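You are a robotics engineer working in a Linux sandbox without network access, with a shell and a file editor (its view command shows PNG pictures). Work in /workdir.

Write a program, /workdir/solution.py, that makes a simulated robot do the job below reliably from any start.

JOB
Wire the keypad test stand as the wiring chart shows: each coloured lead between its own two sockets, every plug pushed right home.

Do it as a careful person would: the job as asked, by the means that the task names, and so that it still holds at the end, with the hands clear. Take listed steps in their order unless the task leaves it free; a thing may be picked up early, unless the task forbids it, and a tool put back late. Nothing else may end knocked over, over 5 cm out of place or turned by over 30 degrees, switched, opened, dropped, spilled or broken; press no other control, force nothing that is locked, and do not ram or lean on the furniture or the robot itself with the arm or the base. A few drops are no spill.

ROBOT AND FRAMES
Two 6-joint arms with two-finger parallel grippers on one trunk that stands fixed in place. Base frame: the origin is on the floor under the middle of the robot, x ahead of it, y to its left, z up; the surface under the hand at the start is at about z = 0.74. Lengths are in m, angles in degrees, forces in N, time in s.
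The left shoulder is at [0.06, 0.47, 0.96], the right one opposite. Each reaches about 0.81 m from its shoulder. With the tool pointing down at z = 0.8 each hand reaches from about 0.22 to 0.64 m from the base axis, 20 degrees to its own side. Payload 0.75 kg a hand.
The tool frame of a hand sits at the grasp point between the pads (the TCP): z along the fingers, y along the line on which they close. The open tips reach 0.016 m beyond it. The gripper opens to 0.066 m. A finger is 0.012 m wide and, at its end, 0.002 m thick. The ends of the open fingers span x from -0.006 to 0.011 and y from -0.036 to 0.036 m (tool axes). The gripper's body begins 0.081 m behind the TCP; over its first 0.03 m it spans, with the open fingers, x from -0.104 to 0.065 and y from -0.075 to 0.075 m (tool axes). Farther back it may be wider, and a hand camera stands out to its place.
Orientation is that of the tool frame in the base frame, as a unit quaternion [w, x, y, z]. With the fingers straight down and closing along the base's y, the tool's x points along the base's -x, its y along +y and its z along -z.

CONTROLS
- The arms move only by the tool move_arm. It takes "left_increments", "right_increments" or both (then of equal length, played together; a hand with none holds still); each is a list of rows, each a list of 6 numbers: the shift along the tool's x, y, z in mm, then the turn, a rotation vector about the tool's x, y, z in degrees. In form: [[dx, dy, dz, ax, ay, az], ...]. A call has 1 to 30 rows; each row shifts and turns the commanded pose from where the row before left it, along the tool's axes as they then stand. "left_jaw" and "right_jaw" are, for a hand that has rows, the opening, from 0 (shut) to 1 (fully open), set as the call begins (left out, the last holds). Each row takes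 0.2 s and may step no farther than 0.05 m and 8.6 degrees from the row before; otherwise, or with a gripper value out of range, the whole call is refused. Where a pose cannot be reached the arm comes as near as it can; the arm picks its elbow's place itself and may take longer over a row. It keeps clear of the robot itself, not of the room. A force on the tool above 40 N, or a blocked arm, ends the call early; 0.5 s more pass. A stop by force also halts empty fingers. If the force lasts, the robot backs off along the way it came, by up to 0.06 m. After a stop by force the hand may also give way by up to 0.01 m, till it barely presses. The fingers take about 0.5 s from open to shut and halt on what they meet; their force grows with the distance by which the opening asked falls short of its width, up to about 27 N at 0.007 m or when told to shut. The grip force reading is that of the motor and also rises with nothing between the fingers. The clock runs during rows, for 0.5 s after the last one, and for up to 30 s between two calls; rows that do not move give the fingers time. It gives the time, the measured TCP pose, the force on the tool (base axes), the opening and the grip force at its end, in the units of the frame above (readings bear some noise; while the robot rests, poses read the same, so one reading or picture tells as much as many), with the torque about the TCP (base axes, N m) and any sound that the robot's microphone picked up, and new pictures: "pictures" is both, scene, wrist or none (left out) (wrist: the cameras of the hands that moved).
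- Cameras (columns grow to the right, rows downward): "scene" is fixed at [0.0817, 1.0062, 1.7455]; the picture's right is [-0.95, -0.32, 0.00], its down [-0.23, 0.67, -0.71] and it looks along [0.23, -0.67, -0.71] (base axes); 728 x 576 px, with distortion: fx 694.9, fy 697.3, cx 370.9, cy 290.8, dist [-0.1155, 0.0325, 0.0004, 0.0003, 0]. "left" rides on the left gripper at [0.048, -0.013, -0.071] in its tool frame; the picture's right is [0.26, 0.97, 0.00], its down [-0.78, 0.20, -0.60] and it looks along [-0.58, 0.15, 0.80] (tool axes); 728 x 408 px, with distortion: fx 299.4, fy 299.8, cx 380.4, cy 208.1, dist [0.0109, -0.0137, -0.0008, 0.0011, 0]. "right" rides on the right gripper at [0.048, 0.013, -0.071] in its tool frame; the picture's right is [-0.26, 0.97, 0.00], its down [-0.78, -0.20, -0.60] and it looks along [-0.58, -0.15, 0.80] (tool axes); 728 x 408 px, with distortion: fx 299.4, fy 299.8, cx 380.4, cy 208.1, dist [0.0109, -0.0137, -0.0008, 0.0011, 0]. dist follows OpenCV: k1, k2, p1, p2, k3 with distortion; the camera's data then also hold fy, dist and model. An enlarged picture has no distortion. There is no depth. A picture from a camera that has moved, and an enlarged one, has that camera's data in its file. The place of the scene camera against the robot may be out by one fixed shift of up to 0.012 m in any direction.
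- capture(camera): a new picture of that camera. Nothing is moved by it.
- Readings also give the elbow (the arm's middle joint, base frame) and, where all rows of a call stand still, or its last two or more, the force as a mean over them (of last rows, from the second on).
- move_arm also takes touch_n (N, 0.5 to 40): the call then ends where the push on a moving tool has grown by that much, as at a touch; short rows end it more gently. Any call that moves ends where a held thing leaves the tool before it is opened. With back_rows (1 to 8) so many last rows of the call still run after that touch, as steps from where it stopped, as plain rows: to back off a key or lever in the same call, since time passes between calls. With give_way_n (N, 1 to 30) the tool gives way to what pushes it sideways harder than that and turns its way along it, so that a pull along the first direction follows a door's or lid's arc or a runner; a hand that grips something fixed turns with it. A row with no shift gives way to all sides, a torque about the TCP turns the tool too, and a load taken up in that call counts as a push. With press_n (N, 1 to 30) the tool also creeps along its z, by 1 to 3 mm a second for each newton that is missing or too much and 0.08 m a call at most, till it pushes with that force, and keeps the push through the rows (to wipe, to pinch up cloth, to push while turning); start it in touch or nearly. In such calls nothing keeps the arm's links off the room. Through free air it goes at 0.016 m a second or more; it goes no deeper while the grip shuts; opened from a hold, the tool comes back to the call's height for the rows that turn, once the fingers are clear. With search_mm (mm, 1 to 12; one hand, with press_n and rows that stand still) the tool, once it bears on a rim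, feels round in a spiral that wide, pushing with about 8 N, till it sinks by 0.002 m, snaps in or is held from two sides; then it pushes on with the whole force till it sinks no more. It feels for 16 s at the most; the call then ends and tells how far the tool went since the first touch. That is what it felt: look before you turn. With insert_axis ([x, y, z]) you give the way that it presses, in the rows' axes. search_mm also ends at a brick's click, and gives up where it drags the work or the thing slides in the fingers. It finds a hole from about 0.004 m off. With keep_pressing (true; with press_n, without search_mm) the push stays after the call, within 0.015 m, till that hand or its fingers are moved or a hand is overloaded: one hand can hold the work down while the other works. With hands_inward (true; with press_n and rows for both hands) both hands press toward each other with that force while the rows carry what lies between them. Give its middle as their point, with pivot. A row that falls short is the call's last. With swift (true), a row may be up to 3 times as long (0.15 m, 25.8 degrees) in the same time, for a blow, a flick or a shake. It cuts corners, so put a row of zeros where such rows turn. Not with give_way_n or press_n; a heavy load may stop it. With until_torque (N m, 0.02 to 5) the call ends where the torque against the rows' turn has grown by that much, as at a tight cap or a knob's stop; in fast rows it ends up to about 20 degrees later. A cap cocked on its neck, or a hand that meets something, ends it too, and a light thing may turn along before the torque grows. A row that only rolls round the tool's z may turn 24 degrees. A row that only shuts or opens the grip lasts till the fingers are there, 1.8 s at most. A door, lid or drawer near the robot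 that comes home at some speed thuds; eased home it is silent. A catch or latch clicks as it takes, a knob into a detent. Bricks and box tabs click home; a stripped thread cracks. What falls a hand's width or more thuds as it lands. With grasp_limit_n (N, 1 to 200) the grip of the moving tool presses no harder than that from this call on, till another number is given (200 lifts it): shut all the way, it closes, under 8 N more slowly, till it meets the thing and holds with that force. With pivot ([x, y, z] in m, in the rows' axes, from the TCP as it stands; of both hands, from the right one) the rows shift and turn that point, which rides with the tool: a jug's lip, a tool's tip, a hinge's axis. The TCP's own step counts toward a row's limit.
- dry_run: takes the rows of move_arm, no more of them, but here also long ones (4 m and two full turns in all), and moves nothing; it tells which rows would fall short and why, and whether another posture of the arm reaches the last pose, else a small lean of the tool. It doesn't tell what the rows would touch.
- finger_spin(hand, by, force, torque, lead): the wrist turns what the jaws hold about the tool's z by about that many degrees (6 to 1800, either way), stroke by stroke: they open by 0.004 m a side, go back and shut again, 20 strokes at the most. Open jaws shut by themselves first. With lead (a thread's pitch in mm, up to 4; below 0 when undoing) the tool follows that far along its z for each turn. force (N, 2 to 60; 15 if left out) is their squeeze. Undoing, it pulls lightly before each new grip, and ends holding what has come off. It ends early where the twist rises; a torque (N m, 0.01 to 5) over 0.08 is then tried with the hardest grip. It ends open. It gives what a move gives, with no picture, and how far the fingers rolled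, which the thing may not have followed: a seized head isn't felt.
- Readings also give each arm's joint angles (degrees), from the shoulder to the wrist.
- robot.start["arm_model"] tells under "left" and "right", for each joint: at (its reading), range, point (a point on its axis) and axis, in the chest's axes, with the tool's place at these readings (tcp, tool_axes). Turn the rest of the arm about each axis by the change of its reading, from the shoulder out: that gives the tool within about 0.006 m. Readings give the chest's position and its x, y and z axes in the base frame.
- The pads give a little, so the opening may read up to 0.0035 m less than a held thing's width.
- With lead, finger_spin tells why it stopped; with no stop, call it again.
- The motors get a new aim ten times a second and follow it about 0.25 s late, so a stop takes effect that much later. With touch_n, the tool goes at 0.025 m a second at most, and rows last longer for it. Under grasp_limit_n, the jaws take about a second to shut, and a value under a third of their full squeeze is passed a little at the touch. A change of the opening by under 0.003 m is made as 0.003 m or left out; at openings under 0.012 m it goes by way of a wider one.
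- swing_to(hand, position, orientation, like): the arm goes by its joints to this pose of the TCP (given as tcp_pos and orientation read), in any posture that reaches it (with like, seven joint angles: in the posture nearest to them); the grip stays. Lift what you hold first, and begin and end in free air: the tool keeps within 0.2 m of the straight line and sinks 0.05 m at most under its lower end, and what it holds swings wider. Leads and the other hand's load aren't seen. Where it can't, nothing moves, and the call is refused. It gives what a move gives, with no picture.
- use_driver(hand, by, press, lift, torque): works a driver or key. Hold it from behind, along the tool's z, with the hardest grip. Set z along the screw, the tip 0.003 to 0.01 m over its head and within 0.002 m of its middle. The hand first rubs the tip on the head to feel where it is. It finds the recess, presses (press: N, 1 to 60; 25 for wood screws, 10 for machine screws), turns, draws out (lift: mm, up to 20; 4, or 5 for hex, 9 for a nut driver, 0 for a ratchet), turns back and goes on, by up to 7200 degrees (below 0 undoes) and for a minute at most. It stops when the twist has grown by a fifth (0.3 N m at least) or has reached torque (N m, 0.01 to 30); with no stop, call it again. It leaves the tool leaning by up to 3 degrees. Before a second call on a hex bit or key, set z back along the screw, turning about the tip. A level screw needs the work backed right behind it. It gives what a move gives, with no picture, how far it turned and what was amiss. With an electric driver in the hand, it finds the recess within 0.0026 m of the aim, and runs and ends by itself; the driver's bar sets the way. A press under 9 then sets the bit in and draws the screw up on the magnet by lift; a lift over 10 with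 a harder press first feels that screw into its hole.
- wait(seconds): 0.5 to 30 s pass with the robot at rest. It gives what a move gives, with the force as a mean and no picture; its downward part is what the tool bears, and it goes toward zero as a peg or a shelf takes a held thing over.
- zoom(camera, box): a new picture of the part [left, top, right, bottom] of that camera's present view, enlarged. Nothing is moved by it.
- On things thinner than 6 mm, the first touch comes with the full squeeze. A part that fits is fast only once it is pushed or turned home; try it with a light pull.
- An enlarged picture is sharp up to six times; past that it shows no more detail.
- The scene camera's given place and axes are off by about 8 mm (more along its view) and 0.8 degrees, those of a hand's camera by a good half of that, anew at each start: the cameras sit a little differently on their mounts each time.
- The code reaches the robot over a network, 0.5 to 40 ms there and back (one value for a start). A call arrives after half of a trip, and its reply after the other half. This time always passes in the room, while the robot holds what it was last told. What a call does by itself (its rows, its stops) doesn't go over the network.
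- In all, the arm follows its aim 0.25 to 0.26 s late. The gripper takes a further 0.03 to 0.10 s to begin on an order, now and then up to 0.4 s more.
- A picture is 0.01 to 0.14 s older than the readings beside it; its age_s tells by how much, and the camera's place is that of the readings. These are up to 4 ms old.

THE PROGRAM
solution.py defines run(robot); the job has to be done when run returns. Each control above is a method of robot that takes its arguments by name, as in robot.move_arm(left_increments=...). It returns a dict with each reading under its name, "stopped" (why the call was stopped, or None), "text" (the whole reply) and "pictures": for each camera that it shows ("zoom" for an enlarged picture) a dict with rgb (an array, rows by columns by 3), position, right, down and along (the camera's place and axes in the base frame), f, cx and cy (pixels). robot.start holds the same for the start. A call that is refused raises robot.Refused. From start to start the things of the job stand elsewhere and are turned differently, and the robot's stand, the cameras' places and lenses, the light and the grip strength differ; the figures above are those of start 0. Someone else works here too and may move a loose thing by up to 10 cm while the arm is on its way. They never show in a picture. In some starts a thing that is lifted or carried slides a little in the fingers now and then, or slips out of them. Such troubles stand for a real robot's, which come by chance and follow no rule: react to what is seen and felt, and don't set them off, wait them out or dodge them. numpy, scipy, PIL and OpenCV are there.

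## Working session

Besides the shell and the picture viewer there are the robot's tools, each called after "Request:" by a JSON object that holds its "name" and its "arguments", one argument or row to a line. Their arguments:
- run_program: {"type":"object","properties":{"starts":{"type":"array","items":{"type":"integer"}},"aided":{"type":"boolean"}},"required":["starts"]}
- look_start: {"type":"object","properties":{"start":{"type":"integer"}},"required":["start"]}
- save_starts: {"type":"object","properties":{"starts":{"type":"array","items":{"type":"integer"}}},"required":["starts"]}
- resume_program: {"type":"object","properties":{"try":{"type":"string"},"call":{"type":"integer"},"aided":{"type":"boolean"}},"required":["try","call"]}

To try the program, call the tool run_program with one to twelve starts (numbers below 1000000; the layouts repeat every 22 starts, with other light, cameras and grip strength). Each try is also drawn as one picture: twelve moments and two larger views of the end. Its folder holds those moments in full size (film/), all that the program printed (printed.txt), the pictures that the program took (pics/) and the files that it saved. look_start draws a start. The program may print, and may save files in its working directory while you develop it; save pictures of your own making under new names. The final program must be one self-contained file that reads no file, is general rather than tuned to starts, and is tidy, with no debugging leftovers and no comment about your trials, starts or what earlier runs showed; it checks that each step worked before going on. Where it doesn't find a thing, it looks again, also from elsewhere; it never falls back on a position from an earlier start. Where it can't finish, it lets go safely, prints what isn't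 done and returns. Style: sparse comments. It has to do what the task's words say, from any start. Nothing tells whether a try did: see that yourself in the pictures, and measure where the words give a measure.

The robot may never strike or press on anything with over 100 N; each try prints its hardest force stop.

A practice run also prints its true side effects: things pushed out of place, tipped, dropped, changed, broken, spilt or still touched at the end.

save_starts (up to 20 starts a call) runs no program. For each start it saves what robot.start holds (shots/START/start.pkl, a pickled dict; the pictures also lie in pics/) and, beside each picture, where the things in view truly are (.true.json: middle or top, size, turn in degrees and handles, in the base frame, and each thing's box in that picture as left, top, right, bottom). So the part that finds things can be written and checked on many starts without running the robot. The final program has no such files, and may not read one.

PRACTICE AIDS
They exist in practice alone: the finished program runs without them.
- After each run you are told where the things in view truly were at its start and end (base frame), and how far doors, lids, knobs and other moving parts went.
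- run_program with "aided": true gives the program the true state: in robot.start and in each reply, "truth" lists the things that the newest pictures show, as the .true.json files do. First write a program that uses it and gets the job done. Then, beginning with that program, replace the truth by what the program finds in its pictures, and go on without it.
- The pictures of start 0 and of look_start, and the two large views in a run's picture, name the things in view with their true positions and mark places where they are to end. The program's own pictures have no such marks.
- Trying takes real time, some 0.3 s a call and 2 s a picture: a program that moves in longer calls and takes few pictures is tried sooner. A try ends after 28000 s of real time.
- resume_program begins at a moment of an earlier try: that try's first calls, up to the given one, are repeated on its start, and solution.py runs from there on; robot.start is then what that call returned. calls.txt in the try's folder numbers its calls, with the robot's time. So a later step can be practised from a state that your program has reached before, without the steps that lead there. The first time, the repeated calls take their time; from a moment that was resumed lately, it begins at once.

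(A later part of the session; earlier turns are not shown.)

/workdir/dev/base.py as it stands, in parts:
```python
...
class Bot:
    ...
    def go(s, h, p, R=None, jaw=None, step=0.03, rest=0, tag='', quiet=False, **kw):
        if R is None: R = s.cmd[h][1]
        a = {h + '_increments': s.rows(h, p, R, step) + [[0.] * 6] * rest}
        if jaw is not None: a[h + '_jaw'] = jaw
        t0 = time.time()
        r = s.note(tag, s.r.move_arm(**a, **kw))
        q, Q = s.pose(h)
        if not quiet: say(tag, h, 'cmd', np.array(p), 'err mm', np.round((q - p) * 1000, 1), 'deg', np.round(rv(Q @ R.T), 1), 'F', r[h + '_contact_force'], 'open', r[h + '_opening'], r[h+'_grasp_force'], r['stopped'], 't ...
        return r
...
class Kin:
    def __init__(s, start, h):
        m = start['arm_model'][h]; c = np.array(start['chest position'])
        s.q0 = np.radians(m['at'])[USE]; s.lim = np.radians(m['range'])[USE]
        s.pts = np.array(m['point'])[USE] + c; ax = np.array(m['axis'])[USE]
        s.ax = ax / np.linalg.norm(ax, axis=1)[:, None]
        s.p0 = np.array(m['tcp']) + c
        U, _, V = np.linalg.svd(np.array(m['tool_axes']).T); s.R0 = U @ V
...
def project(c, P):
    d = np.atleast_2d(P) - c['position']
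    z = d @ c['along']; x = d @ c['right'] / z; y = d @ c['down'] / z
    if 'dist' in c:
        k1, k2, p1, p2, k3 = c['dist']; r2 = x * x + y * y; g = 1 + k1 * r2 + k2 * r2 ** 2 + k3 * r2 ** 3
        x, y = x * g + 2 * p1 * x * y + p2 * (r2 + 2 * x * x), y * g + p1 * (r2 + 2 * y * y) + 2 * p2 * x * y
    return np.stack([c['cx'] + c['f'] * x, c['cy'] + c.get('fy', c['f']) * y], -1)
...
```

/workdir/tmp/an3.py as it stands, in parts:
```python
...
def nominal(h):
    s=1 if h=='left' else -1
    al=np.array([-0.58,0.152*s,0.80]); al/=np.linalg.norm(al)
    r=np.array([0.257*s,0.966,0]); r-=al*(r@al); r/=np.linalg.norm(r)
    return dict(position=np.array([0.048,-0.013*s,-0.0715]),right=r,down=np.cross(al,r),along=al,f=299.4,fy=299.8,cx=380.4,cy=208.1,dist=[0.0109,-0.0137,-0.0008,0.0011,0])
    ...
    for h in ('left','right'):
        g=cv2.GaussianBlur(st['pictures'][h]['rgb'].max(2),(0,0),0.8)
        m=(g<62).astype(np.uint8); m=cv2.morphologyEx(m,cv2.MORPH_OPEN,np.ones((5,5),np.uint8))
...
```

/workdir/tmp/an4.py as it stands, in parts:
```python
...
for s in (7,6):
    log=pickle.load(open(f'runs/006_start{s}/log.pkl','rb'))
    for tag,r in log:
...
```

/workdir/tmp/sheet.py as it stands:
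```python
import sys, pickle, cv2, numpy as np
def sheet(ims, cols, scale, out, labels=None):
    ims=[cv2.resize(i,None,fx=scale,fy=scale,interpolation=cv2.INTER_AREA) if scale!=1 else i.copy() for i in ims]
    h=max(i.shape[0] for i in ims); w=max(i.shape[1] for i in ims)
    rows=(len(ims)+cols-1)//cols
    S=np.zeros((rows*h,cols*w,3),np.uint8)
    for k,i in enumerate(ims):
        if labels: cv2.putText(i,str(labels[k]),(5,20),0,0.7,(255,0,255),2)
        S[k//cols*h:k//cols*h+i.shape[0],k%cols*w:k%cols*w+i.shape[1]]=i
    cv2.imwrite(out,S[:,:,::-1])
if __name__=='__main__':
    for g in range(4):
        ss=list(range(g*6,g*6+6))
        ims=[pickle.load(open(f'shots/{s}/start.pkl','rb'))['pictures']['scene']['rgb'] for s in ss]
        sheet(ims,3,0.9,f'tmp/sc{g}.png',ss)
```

View /workdir/tmp/a.png

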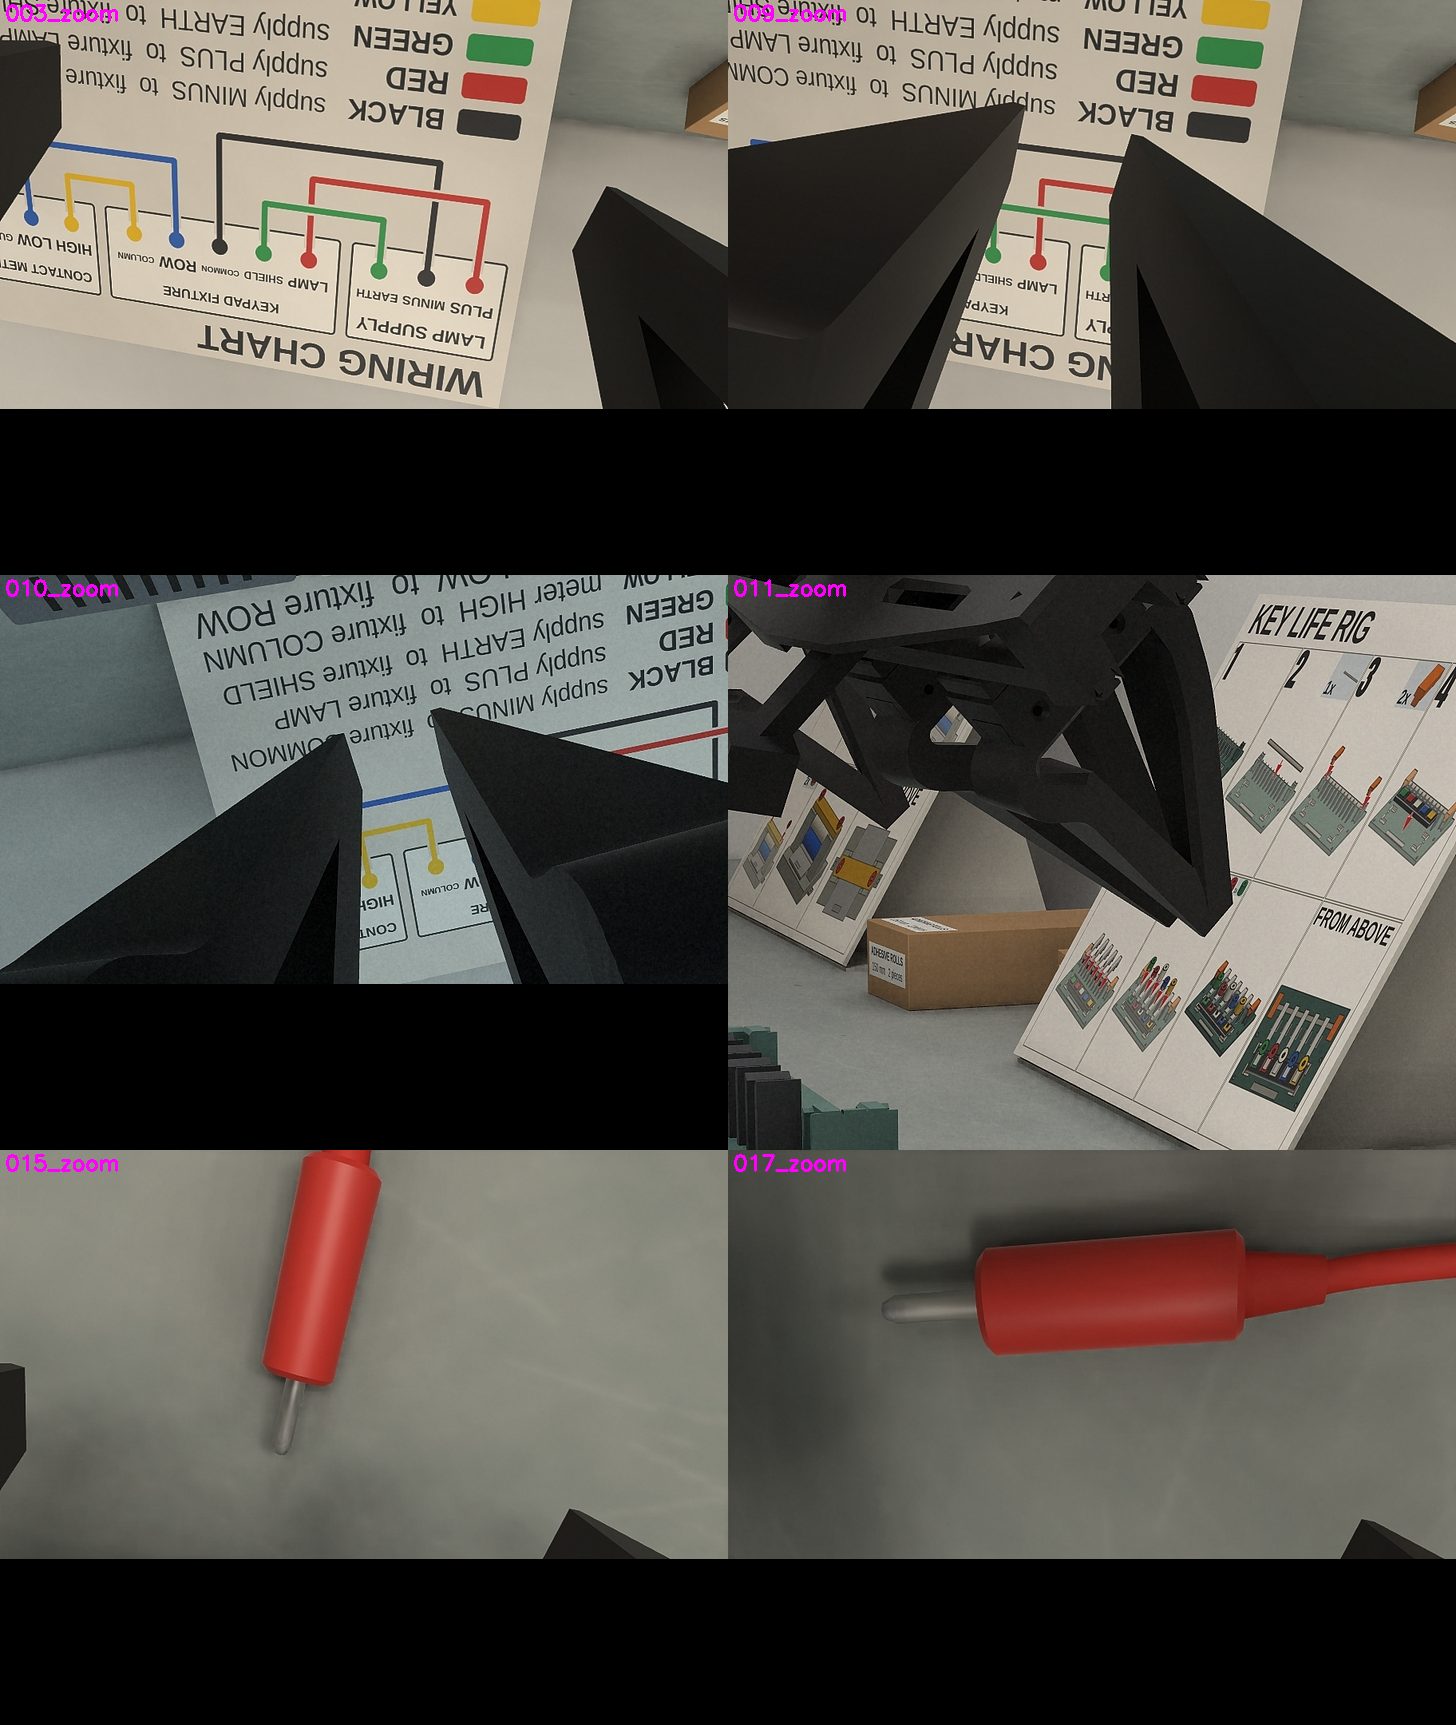

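```bash
cd /workdir; cat > tmp/an5.py <<'E'
import sys; sys.path.insert(0,'dev'); sys.path.insert(0,'tmp')
from base import *
from an3 import nominal
from scipy.optimize import least_squares
from scipy.ndimage import map_coordinates
V=[]
for s in (7,6):
    log=pickle.load(open(f'runs/006_start{s}/log.pkl','rb'))
    for tag,r in log:
        if tag=='J': last=r
        if tag[:1]=='Z':
            h=tag[1:]; c=r['pictures']['zoom']
            V.append(((s,h),last[h+'_opening'],c))
cams=sorted({v[0] for v in V})
init={(7,'left'):[-9,8,10],(7,'right'):[1,-3,-6],(6,'left'):[9,-3,-5],(6,'right'):[-7,-3,4]}
def cam(h,c,x):
    n=nominal(h); D=Rot.from_rotvec(x[3:]*0.01).as_matrix()
    return dict(position=n['position']+x[:3]/1000,right=D@n['right'],down=D@n['down'],along=D@n['along'],f=c['f'],cx=c['cx'],cy=c['cy'])
def segs(sh,op):
    xn,y0,th,x1,y1,x2,y2=sh/1000; out=[]
    for sg in (1,-1):
        P=lambda x,y,z: np.array([x,sg*(op/2+y0+y),z])
        N,O,F=P(xn,0,.016),P(xn,th,.016),P(-.006,0,.016); E1=P(x1,y1,-.014); E2=P(x2,y2,-.004)
        out+=[(E1,O,sg,30),(O,N,sg,3),(N,F,sg,14),(F,E2,sg,20)]
    return out
def samples(c,sh,op):
    P=[];Nn=[]
    for a,b,sg,n in segs(sh,op):
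        t=np.linspace(.15,.85,n)[:,None]; u=project(c,a+(b-a)*t); d=u[-1]-u[0]; d/=np.linalg.norm(d)
        P.append(u); Nn.append(np.tile(sg*np.array([-d[1],d[0]]),(n,1)))
    return np.vstack(P),np.vstack(Nn)
x=np.r_[6,0,2,12,12,-9,2,np.concatenate([np.r_[init[k],0,0,0] for k in cams])].astype(float)
for half in (40,30,20,12,6,4,3):
    obs=[]
    for k,op,c in V:
        i=cams.index(k); cc=cam(k[1],c,x[7+6*i:13+6*i]); P,Nn=samples(cc,x[:7],op)
        g=cv2.GaussianBlur(c['rgb'].mean(2).astype(np.float32),(0,0),0.8)
        t=np.arange(-half,half+.01,.25); Q=P[:,None]+Nn[:,None]*t[None,:,None]
        pr=map_coordinates(g,[Q[...,1],Q[...,0]],order=1,cval=np.nan)
        gr=np.nan_to_num(pr[:,4:]-pr[:,:-4]); j=gr.argmax(1); ok=gr.max(1)>10
        obs.append((P+Nn*t[j+2][:,None],Nn,ok))
    def f(x):
        r=[]
        for (k,op,c),(Q,Nn,ok) in zip(V,obs):
            i=cams.index(k); P,N2=samples(cam(k[1],c,x[7+6*i:13+6*i]),x[:7],op); r.append(((P-Q)*N2).sum(1)[ok])
        return np.r_[np.concatenate(r),x[7:].reshape(-1,6)[:,3:].ravel()*1]
    r=least_squares(f,x,loss='cauchy',f_scale=max(.5,half/6)); x=r.x
    print(half,x[:7],np.median(abs(r.fun)),len(r.fun))
print(cams); print(x[7:].reshape(-1,6))
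E
python3 tmp/an5.py
```

```text
40 [  3.9499  -0.1199   1.8206   9.7024  15.1988 -13.1211   1.8466] 0.388827508411268 1535
30 [  3.9944  -0.1082   1.7258   9.8195  15.3471 -12.9352   1.8416] 0.34750879403690194 1510
20 [  4.0318  -0.0985   1.652    9.9055  15.2326 -12.8289   1.826 ] 0.3123927961456425 1510
12 [  4.0446  -0.0968   1.6257   9.9014  15.2748 -12.8821   1.8645] 0.2797332044621015 1508
6 [  4.052   -0.0914   1.6122   9.9266  15.2018 -12.8842   1.8803] 0.2683901415145358 1506
4 [  4.0463  -0.0869   1.61     9.9141  15.2262 -12.8764   1.8676] 0.2581879408659663 1507
3 [  4.0392  -0.0854   1.6052   9.9269  15.1514 -12.8877   1.8673] 0.25309220257966714 1506
[(6, 'left'), (6, 'right'), (7, 'left'), (7, 'right')]
[[  5.037   -2.4136  -4.5132  -0.1408   0.9349   0.9566]
 [ -9.9831  -3.8576   4.9504  -0.5943   0.2928   0.2099]
 [-12.0176   7.4031  11.4117  -0.2619  -0.3674  -0.8664]
 [ -2.9252  -3.5626  -3.6116  -0.1755   0.1633   0.4571]]
```

```bash
cd /workdir; cat > tmp/an6.py <<'E'
import sys; sys.path.insert(0,'dev'); sys.path.insert(0,'tmp')
from base import *
from sheet import sheet
from scipy.ndimage import map_coordinates
def rect(c,x,y0,y1,z0,z1,res):
    Y,Z=np.meshgrid(np.arange(y1,y0,-res),np.arange(z1,z0,-res))
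    u=project(c,np.stack([np.full(Y.size,x),Y.ravel(),Z.ravel()],1)).reshape(*Y.shape,2).astype(np.float32)
    return cv2.remap(c['rgb'],u[...,0],u[...,1],cv2.INTER_CUBIC)
if __name__=='__main__':
    log=pickle.load(open('runs/005_start7/log.pkl','rb')); ims=[]
    for tag,r in log:
        if tag in 'BCD':
            for h in ('left','right'): ims.append(rect(r['pictures'][h],0.56,-0.2,0.4,0.72,0.82,0.0008))
    Z=[r['pictures']['zoom']['rgb'] for t,r in log if t[0]=='Z']
    sheet(ims,2,1,'tmp/b.png'); sheet([Z[1],Z[4]],2,1,'tmp/c.png')
    a=cv2.imread('tmp/b.png'); b=cv2.imread('tmp/c.png'); w=min(a.shape[1],b.shape[1]); cv2.imwrite('tmp/a.png',np.vstack([a[:,:w],b[:,:w]]))
E
python3 tmp/an6.py
```

```text
(no output)
```

View /workdir/tmp/a.png

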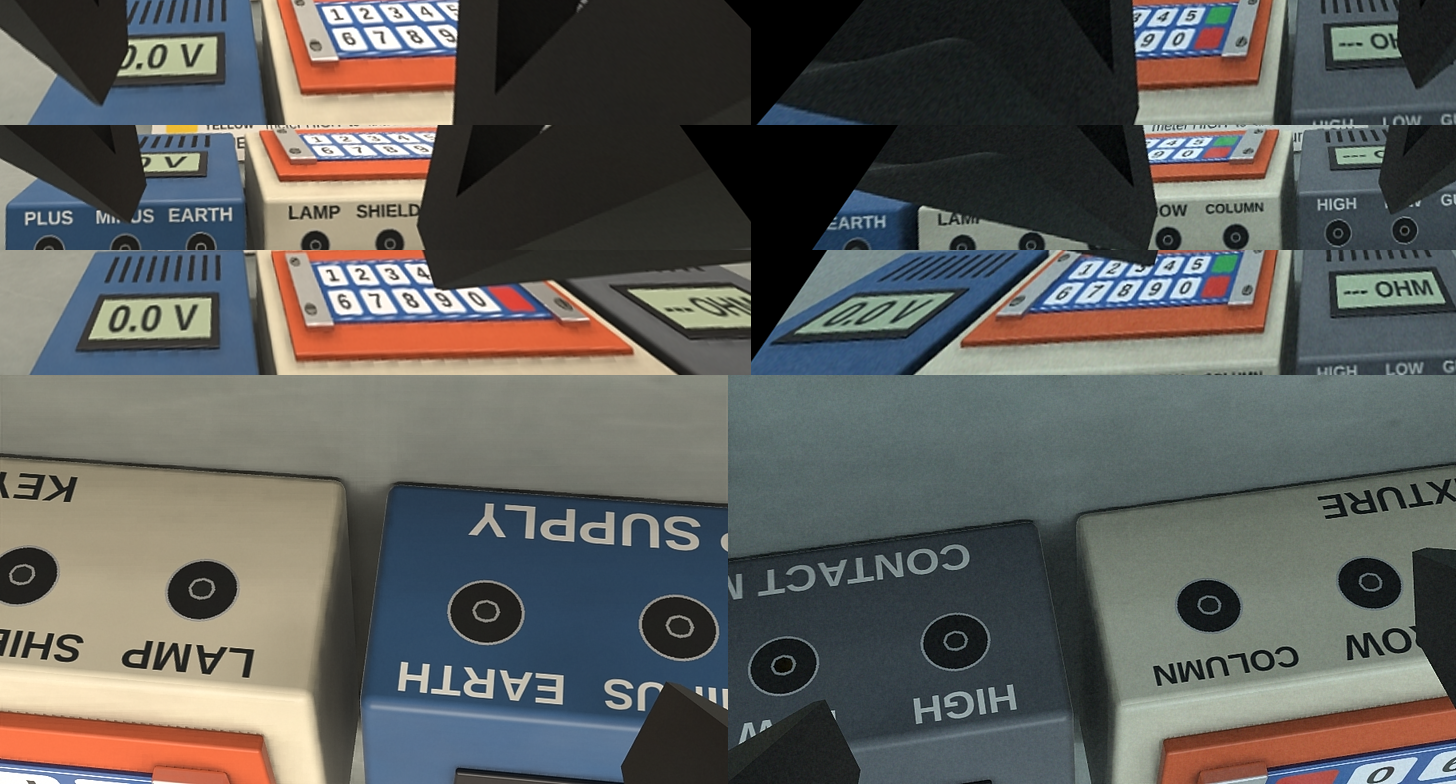

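```bash
cd /workdir; cat > dev/vis.py <<'E'
import numpy as np, cv2
from scipy.ndimage import map_coordinates, maximum_filter
from scipy.optimize import least_squares
from scipy.spatial.transform import Rotation

TABLE = 0.74
PITCH = 0.040
SOCKET_Y = PITCH * np.array([5.5, 4.5, 3.5, 2, 1, 0, -1, -2, -3.5, -4.5, -5.5])
SOCKET_Z = 0.035
R_HOLE, R_DISC = 0.0024, 0.0072

def rotv(v):
    return Rotation.from_rotvec(v).as_matrix()

def unit(v):
    v = np.asarray(v, float)
    return v / np.linalg.norm(v, axis=-1, keepdims=True)

class Cam:
    def __init__(self, pic, R=None, p=None):
        self.pic, self.rgb = pic, pic['rgb']
        self.R = np.stack([pic['right'], pic['down'], pic['along']], 1) if R is None else R
        self.p = np.array(pic['position'], float) if p is None else p
        self.f = np.array([pic['f'], pic.get('fy', pic['f'])])
        self.c = np.array([pic['cx'], pic['cy']])
        self.dist = pic.get('dist')

    def at(self, R, p):
        return Cam(self.pic, R, p)

    def moved(self, x, about):
        D = rotv(x[3:6])
        return self.at(D @ self.R, about + D @ (self.p - about) + x[:3])

    def px(self, P):
        d = (np.asarray(P) - self.p) @ self.R
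        z = np.maximum(d[..., 2], 1e-3)
        x, y = d[..., 0] / z, d[..., 1] / z
        if self.dist is not None:
            k1, k2, p1, p2, _ = self.dist
            r2 = np.minimum(x * x + y * y, 2.5)
            g = 1 + k1 * r2 + k2 * r2 * r2
            x, y = x * g + 2 * p1 * x * y + p2 * (r2 + 2 * x * x), y * g + p1 * (r2 + 2 * y * y) + 2 * p2 * x * y
        return np.stack([x, y], -1) * self.f + self.c

    def ray(self, uv):
        n = (np.asarray(uv, float) - self.c) / self.f
        if self.dist is not None:
            n = cv2.undistortPoints(n.reshape(-1, 1, 2), np.eye(3), np.array(self.dist)).reshape(n.shape)
        return unit(np.concatenate([n, np.ones(n.shape[:-1] + (1,))], -1) @ self.R.T)

    def sees(self, P, margin=0):
        u = self.px(P)
        h, w = self.rgb.shape[:2]
        return (u[..., 0] > margin) & (u[..., 0] < w - 1 - margin) & (u[..., 1] > margin) & (u[..., 1] < h - 1 - margin)

    def warp(self, img, P, fill=0):
        u = self.px(P).astype(np.float32)
        return cv2.remap(img, u[..., 0], u[..., 1], cv2.INTER_LINEAR, borderValue=fill)

def sample(img, uv):
    return map_coordinates(img, [uv[..., 1], uv[..., 0]], order=1, cval=np.nan)

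def brightness(rgb, blur=0.7):
    return cv2.GaussianBlur(np.log(rgb.max(2).astype(np.float32) + 12), (0, 0), blur)

def socket_template(res, blur, outside):
    n = int(R_DISC * 1.3 / res)
    k = (np.arange(4 * (2 * n + 1)) - (4 * n + 1.5)) * res / 4
    r = np.hypot(k[:, None], k[None])
    t = np.where(r > R_DISC + 0.0006, outside, 0.) + (abs(r - R_HOLE) < 0.0003) + (abs(r - R_DISC - 0.0003) < 0.0003)
    return cv2.GaussianBlur(cv2.resize(t.astype(np.float32), (2 * n + 1,) * 2, interpolation=cv2.INTER_AREA), (0, 0), blur / res)

def socket_score(img, res, blur, scales):
    best = np.zeros(img.shape, np.float32)
    for s in scales:
        for outside in (0.4, 1.2):
            t = socket_template(res / s, blur / s, outside)
            n = len(t) // 2
            best[n:-n, n:-n] = np.maximum(best[n:-n, n:-n], cv2.matchTemplate(img, t, cv2.TM_CCOEFF_NORMED))
    return best

def find_sockets(cam):
    res = 0.0009
    Y, Z = np.meshgrid(cam.p[1] + np.arange(0.45, -0.45, -res), np.arange(0.88, 0.66, -res))
    P = np.stack([np.full(Y.shape, 0.49), Y, Z], -1)
    img = cam.warp(brightness(cam.rgb, 0.4), P)
    score = socket_score(img, res, 0.0009, (0.76, 0.87, 1, 1.15, 1.32)) * cam.sees(P, 8)
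    i, j = np.nonzero((score == maximum_filter(score, 11)) & (score > 0.55))
    k = np.argsort(-score[i, j])[:60]
    i, j = i[k], j[k]
    pts, val = P[i, j][:, 1:], score[i, j]
    found = {}
    for a in range(len(pts)):
        for b in range(len(pts)):
            d = pts[a] - pts[b]
            if not (0.65 < d[0] / PITCH < 1.45 and abs(d[1]) < 0.35 * d[0]):
                continue
            for s in (3, 4, 5, 6):
                got = {s: a, s + 1: b}
                for t in sorted(range(11), key=lambda t: abs(t - s - 0.5))[2:]:
                    near = sorted(got, key=lambda m: abs(m - t))[:3]
                    line = np.polyfit(SOCKET_Y[near], pts[[got[m] for m in near]], 1)
                    e = np.linalg.norm((pts - (line[0] * SOCKET_Y[t] + line[1])) * [1, 1.7], axis=1)
                    if e.min() < 0.005 + 0.03 * abs(SOCKET_Y[t] - SOCKET_Y[near[0]]):
                        got[t] = int(e.argmin())
                found[tuple(sorted(got.items()))] = val[list(got.values())].sum()
    if not found:
        return {}
    return {t: cam.px(P[i[m], j[m]]) for t, m in max(found, key=found.get)}

def ring_points(cam, centres, half, usable=None, radii=(R_HOLE, R_DISC)):
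    g = brightness(cam.rgb)
    a = np.arange(48) * np.pi / 24
    out_dir = np.stack([0 * a, np.cos(a), np.sin(a)], 1)
    uv, which, ring = [], [], []
    for n, c in enumerate(centres):
        px = np.linalg.norm(c - cam.p) / cam.f[0]
        step = min(0.0001, px / 2)
        for k, r in enumerate(radii):
            t = r + np.arange(-half, half, step)
            prof = sample(g, cam.px(c + out_dir[:, None] * t[None, :, None]))
            ok = np.isfinite(prof).all(1)
            prof = np.nan_to_num(prof)
            w = max(2, int(round((max(0.0006, 1.5 * px) if k == 0 else max(0.0002, 0.7 * px)) / step)))
            w = min(w, len(t) // 2 - 2)
            mid, lo, hi = prof[:, w:-w], prof[:, :-2 * w], prof[:, 2 * w:]
            s = cv2.GaussianBlur(mid - (lo + hi) / 2 - abs(hi - lo) / 4 if k == 0 else np.exp(hi - lo.min(1, keepdims=True)) - np.exp(lo - lo.min(1, keepdims=True)), (5, 1), 1)
            j = s.argmax(1)
            ok &= (s.max(1) > (0.12 if k == 0 else 0.3)) & (j > 0) & (j < s.shape[1] - 1)
            j = np.clip(j, 1, s.shape[1] - 2)
            l, m, h = (s[np.arange(48), j + d] for d in (-1, 0, 1))
            found = cam.px(c + out_dir * (t[j + w] + step * (h - l) / np.maximum(2 * (2 * m - l - h), 1e-9))[:, None])
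            if usable is not None:
                ok &= sample(usable, found) > 0.5
            uv.append(found[ok]); which += [n] * ok.sum(); ring += [k] * ok.sum()
    return np.vstack(uv), np.array(which, int), np.array(ring, int)

def ring_radius(cam, uv, centres):
    d = cam.ray(uv)
    hit = cam.p + d * ((centres[:, 0] - cam.p[0]) / d[:, 0])[:, None]
    return np.linalg.norm(hit - centres, axis=1)
E
cat > tmp/an7.py <<'E'
import sys,json; sys.path.insert(0,'dev'); sys.path.insert(0,'tmp')
from base import *
import vis; from vis import *
S=np.stack([0*SOCKET_Y,SOCKET_Y,0*SOCKET_Y+SOCKET_Z],1)
def pnp(cam,found):
    ids=list(found); uv=np.array([found[i] for i in ids]); d=cam.ray(uv); hit=cam.p+d*((TABLE+SOCKET_Z-cam.p[2])/d[:,2])[:,None]
    c0=cam.at(cam.R,cam.p-(hit.mean(0)-S[ids].mean(0)))
    r=least_squares(lambda x:np.r_[(c0.moved(x,S[5]).px(S[ids])-uv).ravel(),x[4]*100],np.zeros(6),loss='soft_l1')
    return c0.moved(r.x,S[5]),np.abs(r.fun).max()
if __name__=='__main__':
  data=[]
  for s in (0,7,14,16):
    log=pickle.load(open(f'runs/005_start{s}/log.pkl','rb')); C={}
    for tag,r in log:
        if tag in 'BCD':
            for h in ('left','right'):
                cam=Cam(r['pictures'][h]); f=find_sockets(cam)
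                if len(f)<4: print(s,tag,h,'none'); continue
                c,e=pnp(cam,f); print(s,tag,h,list(f),'%.2f'%e,np.round(cam.p-c.p,3),end=' | ')
                if tag=='C': C[h]=c,e
        if tag[0]=='Z' and C[tag[1:]][1]<2:
            c=C[tag[1:]][0]; data.append(((s,tag[1:]),Cam(r['pictures']['zoom'],c.R,c.p)))
    print()
  pickle.dump(data,open('tmp/zdata.pkl','wb'))
E
python3 tmp/an7.py
```

```text
0 B left [0, 1, 2, 3, 4, 6, 7, 8, 9, 10] 0.99 [0.504 0.087 0.756] | 0 B right [2, 3, 4, 5, 6, 7, 8, 9, 10] 0.53 [0.487 0.073 0.751] | 0 C left [0, 1, 2, 3, 4, 5, 6, 7, 8] 0.55 [0.497 0.09  0.752] | 0 C right [2, 3, 4, 5, 6, 7, 8, 9, 10] 0.62 [0.493 0.073 0.746] | 0 D left [0, 1, 2, 3, 4, 5, 6, 7, 8, 9, 10] 0.73 [0.499 0.091 0.762] | 0 D right [1, 2, 3, 4, 5, 6, 7, 8, 9, 10] 0.76 [0.484 0.072 0.752] | 
7 B left [0, 1, 2, 3, 4] 0.42 [0.476 0.092 0.756] | 7 B right [1, 2, 3, 4, 6, 7, 8, 9, 10] 0.88 [0.495 0.077 0.745] | 7 C left [5, 6, 7, 8, 9] 0.36 [0.48  0.316 0.749] | 7 C right [2, 3, 4, 5, 6, 7, 8, 9, 10] 2.07 [0.499 0.076 0.742] | 7 D left [0, 1, 2, 3, 4, 5, 6, 7, 8, 9] 0.76 [0.473 0.093 0.753] | 7 D right [1, 2, 3, 4, 5, 6, 7, 8, 9, 10] 0.87 [0.496 0.077 0.746] | 
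14 B left [0, 1, 2, 3, 4, 5, 6, 7] 0.77 [0.449 0.041 0.751] | 14 B right [1, 2, 3, 4, 5, 6, 7, 8, 9, 10] 0.89 [0.456 0.036 0.755] | 14 C left [0, 1, 2, 3, 4, 5, 6] 1.02 [0.446 0.04  0.744] | 14 C right [3, 4, 5, 6, 7, 8, 9, 10] 0.56 [0.453 0.037 0.751] | 14 D left [0, 3, 4, 5, 6, 7, 8] 2.62 [0.542 0.014 0.624] | 14 D right [1, 2, 3, 4, 5, 6, 7, 8, 9, 10] 0.82 [0.455 0.035 0.761] | 
16 B left [0, 1, 2, 3, 4] 0.45 [0.491 0.087 0.748] | 16 B right [3, 4, 5, 6, 7, 8, 9, 10] 0.50 [0.493 0.074 0.748] | 16 C left [0, 1, 2, 3, 4, 8] 3.11 [0.491 0.109 0.745] | 16 C right [0, 2, 3, 4, 5] 0.35 [ 0.496 -0.147  0.743] | 16 D left [0, 1, 2, 3, 4, 5, 6, 7, 8, 9, 10] 0.76 [0.485 0.086 0.748] | 16 D right [3, 4, 5, 6, 7, 8, 9, 10] 0.41 [0.492 0.072 0.749] | 
```

```bash
cd /workdir; cat > tmp/an8.py <<'E'
import sys,json; sys.path.insert(0,'dev'); sys.path.insert(0,'tmp')
from base import *
from vis import *
from an7 import S
data=pickle.load(open('tmp/zdata.pkl','rb')); out={}
for key in sorted({k for k,c in data}):
    cams=[c for k,c in data if k==key]; x=np.zeros(10); rad=np.array([R_HOLE,R_DISC])
    gap=np.array([1,1,1,0,0,0,0,0,-1,-1,-1.]); 
    def cen(x): return S+np.stack([0*gap,gap*x[8],abs(gap)*x[9]],1)
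    for half in (0.0016,0.0012,0.001,0.001):
        O=[]
        for c in cams:
            cc=c.moved(x,S[5]); ids=np.nonzero(cc.sees(S,10))[0]
            if len(ids): uv,w,k=ring_points(cc,cen(x)[ids],half,radii=rad+x[6:8]); O.append((c,uv,ids[w],k))
        f=lambda x:np.concatenate([(ring_radius(c.moved(x,S[5]),uv,cen(x)[w])-(rad+x[6:8])[k])*1000 for c,uv,w,k in O])
        r=least_squares(f,x,loss='cauchy',f_scale=half*100,x_scale=[.001]*3+[.01]*3+[.001]*4); x=r.x
    k=np.concatenate([o[3] for o in O]); cov=np.linalg.inv(r.jac.T@r.jac)*0.1**2
    print(key,len(k),'med',np.median(abs(r.fun[k==0])).round(3),np.median(abs(r.fun[k==1])).round(3),'radii',(rad+x[6:8])*1000,'gap',x[8:]*1000,'rot',np.degrees(x[3:6]),'sd',np.degrees(np.sqrt(np.diag(cov))[4]).round(2))
    c=cams[0].moved(x,S[5]); out[key]=(c.R,c.p)
    if key==(7,'right'):
        c,uv,w,k=O[1]; im=c.rgb.copy()
        for u in uv: im[int(round(u[1])),int(round(u[0]))]=(255,0,0)
        cv2.imwrite('tmp/a.png',cv2.resize(im[130:380,:,::-1],None,fx=2,fy=2,interpolation=cv2.INTER_NEAREST))
pickle.dump(out,open('tmp/zposes.pkl','wb'))
E
python3 tmp/an8.py
```

```text
(0, 'left') 637 med 0.089 0.049 radii [2.4687 7.5529] gap [1.4932 0.2546] rot [0.0749 0.526  0.0381] sd 0.15
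(0, 'right') 832 med 0.093 0.051 radii [2.4701 7.5823] gap [1.0027 0.0752] rot [ 0.1022 -2.5939  0.3613] sd 0.16
(7, 'left') 598 med 0.111 0.047 radii [2.4828 7.5703] gap [ 0.919  -0.0904] rot [-0.1843 -1.7868 -0.4108] sd 0.21
(14, 'left') 490 med 0.125 0.035 radii [2.6032 7.5675] gap [1.0696 0.3773] rot [ 0.2938  0.6275 -0.0227] sd 0.11
(14, 'right') 657 med 0.074 0.063 radii [2.4797 7.497 ] gap [0.9617 0.0138] rot [-0.0932  1.1374  0.2066] sd 0.13
(16, 'right') 574 med 0.076 0.053 radii [2.4871 7.5471] gap [ 1.0136 -0.0104] rot [ 0.0692 -1.3052  0.5121] sd 0.23
```

```bash
cd /workdir; cat >> dev/vis.py <<'E'

HUES = {'red': (2, 13), 'yellow': (47, 13), 'green': (138, 26), 'blue': (219, 17)}
BODY_R, BODY_L, PIN_L = 0.0065, 0.032, 0.014
PLUG = {'body': [(0, 0.0055), (-0.001, BODY_R), (0.001 - BODY_L, BODY_R), (-BODY_L, 0.0055)],
        'pin': [(0, 0.002), (PIN_L - 0.002, 0.002), (PIN_L, 0.001)],
        'sleeve': [(-BODY_L, 0.0042), (-BODY_L - 0.011, 0.003)]}

def colour_mask(rgb, colour, px_per_mm):
    if colour == 'black':
        g = brightness(rgb)
        k = int(24 * px_per_mm) | 1
        depth = cv2.morphologyEx(g, cv2.MORPH_BLACKHAT, np.ones((k, k), np.uint8))
        sat = cv2.cvtColor(cv2.GaussianBlur(rgb, (0, 0), 1), cv2.COLOR_RGB2HSV)[..., 1] / 255
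        return (np.clip((depth - 0.25) / 0.3, 0, 1) * np.clip((0.55 - sat) / 0.15, 0, 1)).astype(np.float32)
    hsv = cv2.cvtColor(cv2.GaussianBlur(rgb.astype(np.float32), (0, 0), 0.6), cv2.COLOR_RGB2HSV)
    hue, width = HUES[colour]
    off = abs((hsv[..., 0] - hue + 180) % 360 - 180)
    return np.clip((width - off) / 5 + 1, 0, 1) * np.clip((hsv[..., 1] - 0.3) / 0.15, 0, 1) * (hsv[..., 2] > 22)

def table_grid(x0, x1, y0, y1, res=0.001, z=TABLE + BODY_R):
    X, Y = np.meshgrid(np.arange(x0, x1, res), np.arange(y0, y1, res), indexing='ij')
    return np.stack([X, Y, np.full(X.shape, z)], -1)

def plug_templates():
    k = np.arange(-36, 37) * 0.001
    out = []
    for a in np.radians(np.arange(0, 360, 5)):
        s = k[:, None] * np.cos(a) + k[None] * np.sin(a)
        w = abs(k[None] * np.cos(a) - k[:, None] * np.sin(a))
        parts = [(1.0, (abs(s) < 0.015) & (w < 0.0058)), (-0.7, (abs(s) < 0.015) & (w > 0.009) & (w < 0.012)),
                 (-0.45, (s > 0.020) & (s < 0.027) & (w < 0.006)), (0.25, (s < -0.018) & (s > -0.029) & (w < 0.0025)),
                 (-0.3, (s < -0.021) & (s > -0.029) & (w > 0.0055) & (w < 0.009))]
        out.append((a, sum(g * m / m.sum() for g, m in parts).astype(np.float32)))
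    return out

TEMPLATES = plug_templates()

def find_plugs(cam, colour, grid, usable=None):
    known = cam.sees(grid, 1)
    if usable is not None:
        known &= cam.warp(usable, grid) > 0.5
    top = cam.warp(cam.rgb, grid)
    top[~known] = 0
    m = colour_mask(top, colour, 1)
    core = cv2.morphologyEx(((m > 0.5) & known).astype(np.uint8), cv2.MORPH_OPEN, cv2.getStructuringElement(cv2.MORPH_ELLIPSE, (9, 9)))
    m = np.pad(np.where(known, m, 0.35).astype(np.float32), 60, constant_values=0.35)
    n, _, stats, _ = cv2.connectedComponentsWithStats(core)
    found = []
    for x, y, w, h, area in stats[1:]:
        if area > 1600:
            continue
        crop = m[y + 16:y + h + 104, x + 16:x + w + 104]
        score = np.array([cv2.matchTemplate(crop, t, cv2.TM_CCORR) for _, t in TEMPLATES])
        for _ in range(2):
            k, i, j = np.unravel_index(score.argmax(), score.shape)
            a = TEMPLATES[k][0]
            found.append((float(score[k, i, j]), grid[0, 0] + np.array([y - 8 + i, x - 8 + j, 0]) * 0.001, np.array([np.cos(a), np.sin(a), 0])))
            score[:, max(0, i - 11):i + 12, max(0, j - 11):j + 12] = 0
    kept = []
    for f in sorted(found, key=lambda f: -f[0]):
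        if f[0] > 0.62 and all(abs((f[1] - k[1]) @ k[2]) > 0.028 or abs(np.cross(f[1] - k[1], k[2])[2]) > 0.011 for k in kept):
            kept.append(f)
    return kept

def frame(axis):
    side = unit(np.cross([0.01, 0.02, 1], axis))
    return np.stack([axis, side, np.cross(axis, side)], 1)

def outline(cam, origin, axes, profile, spacing):
    a = np.arange(72) * np.pi / 36
    local = np.vstack([np.stack([np.full(72, s), r * np.cos(a), r * np.sin(a)], 1) for s, r in profile])
    uv = cam.px(origin + local @ axes.T)
    hull = cv2.convexHull(uv.astype(np.float32), returnPoints=False)[:, 0]
    hull = np.r_[hull, hull[0]]
    seg = np.diff(uv[hull], axis=0)
    run = np.r_[0, np.cumsum(np.linalg.norm(seg, axis=1))]
    at = np.arange(spacing / 2, run[-1], spacing)
    k = np.searchsorted(run, at) - 1
    w = ((at - run[k]) / (run[k + 1] - run[k]))[:, None]
    return local[hull[k]] * (1 - w) + local[hull[k + 1]] * w, unit(seg[k][:, ::-1] * [1, -1]), uv[hull[:-1]].astype(np.float32)

def plug_edges(cam, img, mask, origin, axis, reach, usable, parts=PLUG):
    axes = frame(axis)
    scale = cam.f[0] / ((origin - cam.p) @ cam.R[:, 2])
    lines = {k: outline(cam, origin, axes, v, max(2., scale * (0.0003 if k == 'pin' else 0.0006))) for k, v in parts.items()}
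    out = []
    for name, (local, normal, _) in lines.items():
        uv = cam.px(origin + local @ axes.T)
        ok = np.array([all(cv2.pointPolygonTest(v[2], tuple(u), True) < -0.0005 * scale for k, v in lines.items() if k != name) for u in uv])
        half = max(2., min(reach, 0.0012 if name == 'pin' else 1) * scale)
        t = np.arange(-half - 3, half + 3.01, 0.5)
        Q = uv[:, None] + normal[:, None] * t[None, :, None]
        prof = np.nan_to_num(np.stack([sample(img[..., c], Q) for c in range(3)], -1))
        s = np.linalg.norm(prof[:, 8:-4] - prof[:, 4:-8], axis=2)
        if name != 'pin':
            own = np.nan_to_num(sample(mask, Q))
            s *= np.clip(own[:, :-12] - own[:, 12:], 0, 1) > 0.25
        j = (s * np.exp(-0.5 * (t[6:-6] / half) ** 2)).argmax(1)
        rows = np.arange(len(j))
        ok &= (s[rows, j] > 9) & (j > 0) & (j < s.shape[1] - 1)
        j = np.clip(j, 1, s.shape[1] - 2)
        l, m, h = (s[rows, j + d] for d in (-1, 0, 1))
        hit = uv + normal * (t[j + 6] + np.clip(0.5 * (h - l) / np.maximum(2 * (2 * m - l - h), 1e-6), -0.5, 0.5))[:, None]
        ok &= np.isfinite(sample(mask, hit + 3 * normal))
        if usable is not None:
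            ok &= sample(usable, hit) > 0.5
        out.append((local[ok], normal[ok], hit[ok], np.full(ok.sum(), list(PLUG).index(name))))
    return [np.concatenate(v) for v in zip(*out)] + [axes, scale]

def fit_plug(cam, colour, origin, axis, prior, usable=None, reaches=(0.004, 0.003, 0.002, 0.001, 0.0006)):
    img = cv2.GaussianBlur(cam.rgb.astype(np.float32), (0, 0), 0.8)
    mask = colour_mask(cam.rgb, colour, 0.001 * cam.f[0] / ((origin - cam.p) @ cam.R[:, 2]))
    for reach in reaches:
        parts = PLUG if reach < 0.0015 else {k: v for k, v in PLUG.items() if k != 'pin'}
        local, normal, hit, part, axes, scale = plug_edges(cam, img, mask, origin, axis, reach, usable, parts)
        if len(local) < 15:
            return None
        pose = lambda x: (origin + x[:3] * 0.001, rotv(axes[:, 1:] @ x[3:] * 0.03) @ axes)
        noise = max(0.5, reach * scale / 6)

        def errors(x):
            o, A = pose(x)
            return ((cam.px(o + local @ A.T) - hit) * normal).sum(1)

        def cost(x):
            e = errors(x) / noise
            o, A = pose(x)
            return np.r_[np.sign(e) * np.sqrt(np.log1p(e * e)), prior(o, A[:, 0])]
        r = least_squares(cost, np.zeros(5), max_nfev=15)
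        origin, axis = pose(r.x)[0], pose(r.x)[1][:, 0]
    good = abs(errors(r.x)) < max(1.2, 0.0002 * scale)
    return dict(origin=origin, axis=axis, good=good, part=part, hit=hit, local=local, err=errors(r.x), scale=scale, cov=np.linalg.pinv(r.jac.T @ r.jac))
E
cat > tmp/an9.py <<'E'
import sys,json; sys.path.insert(0,'dev'); sys.path.insert(0,'tmp')
from base import *
import vis; from vis import *
from sheet import sheet
ims=[];F=[]
for s in (7,6):
    log=pickle.load(open(f'runs/006_start{s}/log.pkl','rb'))
    for tag,r in log:
        if tag=='P':
            cam=Cam(r['pictures']['zoom']); T=[t for t in r['truth'] if t['name']=='red plug']; c=np.array(max(T,key=lambda t:t['centre'][1])['centre'])
            f=find_plugs(cam,'red',table_grid(c[0]-.06,c[0]+.06,c[1]-.06,c[1]+.06)); print(s,c,f)
            if not f: continue
            _,p,a=f[0]; R=fit_plug(cam,'red',p+a*.016,a,lambda o,a:[(o[2]-.7465)/.01,a[2]/.1])
            print(R['origin'],R['axis'],R['good'].mean(),[np.median(R['err'][R['part']==k])/R['scale']*1000 for k in range(3)])
            F.append((cam,R))
            # profile: distance of each edge ray to the axis against position along it
            d=cam.ray(R['hit']); n=unit(np.cross(d,R['axis'])); rad=abs(n@(R['origin']-cam.p))
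            im=cam.rgb.copy()
            for k,v in PLUG.items(): cv2.polylines(im,[(outline(cam,R['origin'],frame(R['axis']),v,3)[2]*16).astype(np.int32)],True,(0,255,255),1,cv2.LINE_AA,4)
            ims.append(im)
pickle.dump(F,open('tmp/plugfits.pkl','wb'))
sheet(ims,2,1,'tmp/a.png')
E
python3 tmp/an9.py
```

```text
7 [0.425 0.255 0.746] [(1.125152349472046, array([0.419 , 0.243 , 0.7465]), array([1., 0., 0.]))]
[0.432  0.2426 0.7578] [ 0.9987  0.0302 -0.0409] 0.9398907103825137 [np.float64(0.005712280687422322), np.float64(0.15822360821877718), np.float64(0.025432881933133526)]
7 [0.425 0.255 0.746] [(1.25, array([0.422 , 0.246 , 0.7465]), array([1., 0., 0.]))]
[0.4388 0.2435 0.7532] [ 0.9967  0.0518 -0.0617] 0.7415254237288136 [np.float64(-0.012055925745755312), np.float64(0.27896812286873507), np.float64(0.1456012764008956)]
6 [0.353 0.184 0.747] [(1.2303900718688965, array([0.362 , 0.187 , 0.7465]), array([ 0.9659, -0.2588,  0.    ]))]
[0.3791 0.1831 0.7325] [ 0.9625 -0.271   0.0115] 0.9387755102040817 [np.float64(0.0019492728325316215), np.float64(0.17180690980343355), np.float64(0.06727724156136194)]
6 [0.353 0.184 0.747] [(1.2498458623886108, array([0.357 , 0.192 , 0.7465]), array([ 0.9659, -0.2588,  0.    ]))]
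[0.3725 0.1899 0.7415] [ 0.9642 -0.2619 -0.0417] 0.7681159420289855 [np.float64(-0.032557429252436786), np.float64(0.45288340358962254), np.float64(0.1571772870104247)]
```

```bash
cd /workdir; cat > tmp/an10.py <<'E'
import sys,json; sys.path.insert(0,'dev'); sys.path.insert(0,'tmp')
from base import *
import vis; from vis import *
from scipy.spatial import ConvexHull
from sheet import sheet
F=pickle.load(open('tmp/plugfits.pkl','rb'))
def model(d):
    L,cf,cr,rf,rr,PL,PR,tl,tr,s0,s1,SL=d/1000
    return {'body':[(0,rf),(-cf,.0065),(cr-L,.0065),(-L,rr)],'pin':[(0,PR),(PL-tl,PR),(PL,tr)],'sleeve':[(-L,s0),(-L-SL,s1)]}
d=np.array([32,1,1,5.5,5.5,13.5,1.8,2,.9,4.2,3,11.]); x=np.r_[d,np.zeros(5*len(F))]
a=np.arange(72)*np.pi/36
def pose(R,v): 
    A=frame(R['axis']); return R['origin']+v[:3]/1000, unit(R['axis']+A[:,1:]@v[3:]*.03)
for it in range(4):
    H=[]
    for i,(cam,R) in enumerate(F):
        o,ax=pose(R,x[12+5*i:17+5*i]); img=cv2.GaussianBlur(cam.rgb.astype(np.float32),(0,0),.8)
        l,n,hit,part,_,sc=plug_edges(cam,img,colour_mask(cam.rgb,'red',8),o,ax,0.0006 if it else .001,None,model(x[:12])); H.append((hit,part))
    def f(x):
        out=[]; M=list(model(x[:12]).values())
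        for i,((cam,R),(hit,part)) in enumerate(zip(F,H)):
            o,ax=pose(R,x[12+5*i:17+5*i]); A=frame(ax)
            for k in range(3):
                loc=np.vstack([np.stack([np.full(72,s),r*np.cos(a),r*np.sin(a)],1) for s,r in M[k]])
                e=ConvexHull(cam.px(o+loc@A.T)).equations
                out.append((hit[part==k]@e[:,:2].T+e[:,2]).max(1))
        return np.r_[np.concatenate(out),(x[:12]-d)*.3]
    r=least_squares(f,x,loss='cauchy',f_scale=.5,max_nfev=30); x=r.x; print(x[:12],np.median(abs(r.fun)))
ims=[]
for i,(cam,R) in enumerate(F):
    o,ax=pose(R,x[12+5*i:17+5*i]); print(o,ax); im=cam.rgb.copy()
    if i%2:
        u=cam.px(o).astype(int); im=cv2.resize(im,None,fx=2,fy=2,interpolation=cv2.INTER_CUBIC)
        for k,v in model(x[:12]).items(): cv2.polylines(im,[((outline(cam,o,frame(ax),v,3)[2]*2+.5)*16).astype(np.int32)],True,(0,255,255),1,cv2.LINE_AA,4)
        ims.append(im[max(0,2*u[1]-170):2*u[1]+130,max(0,2*u[0]-260):2*u[0]+800])
sheet(ims,1,1,'tmp/a.png')
E
python3 tmp/an10.py
```

```text
[32.9623  1.0309  0.8712  5.4115  5.6252 13.5803  1.5254  7.2188  0.9961  4.0302  2.8064 10.2508] 0.1532725206016039
[33.1789  1.051   0.7726  5.4077  5.4148 13.5698  1.5378 10.2932  0.9521  4.0032  2.8072 10.0449] 0.16928688997217023
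[33.0901  1.0438  0.948   5.4179  5.9782 13.5529  1.1412  9.3838  1.0553  4.019   2.805  10.1382] 0.16278457162127324
[33.1699  1.043   0.9297  5.4268  5.5205 13.5645  1.0766  2.      1.0844  4.0074  2.7972 10.0715] 0.15832954552070078
[0.4319 0.2426 0.7579] [ 0.9979  0.034  -0.0557]
[0.4388 0.2432 0.754 ] [ 0.9989  0.0358 -0.0293]
[0.3789 0.1831 0.7325] [ 0.9628 -0.2685 -0.0296]
[0.3724 0.1894 0.7425] [ 0.9589 -0.2839  0.0001]
```

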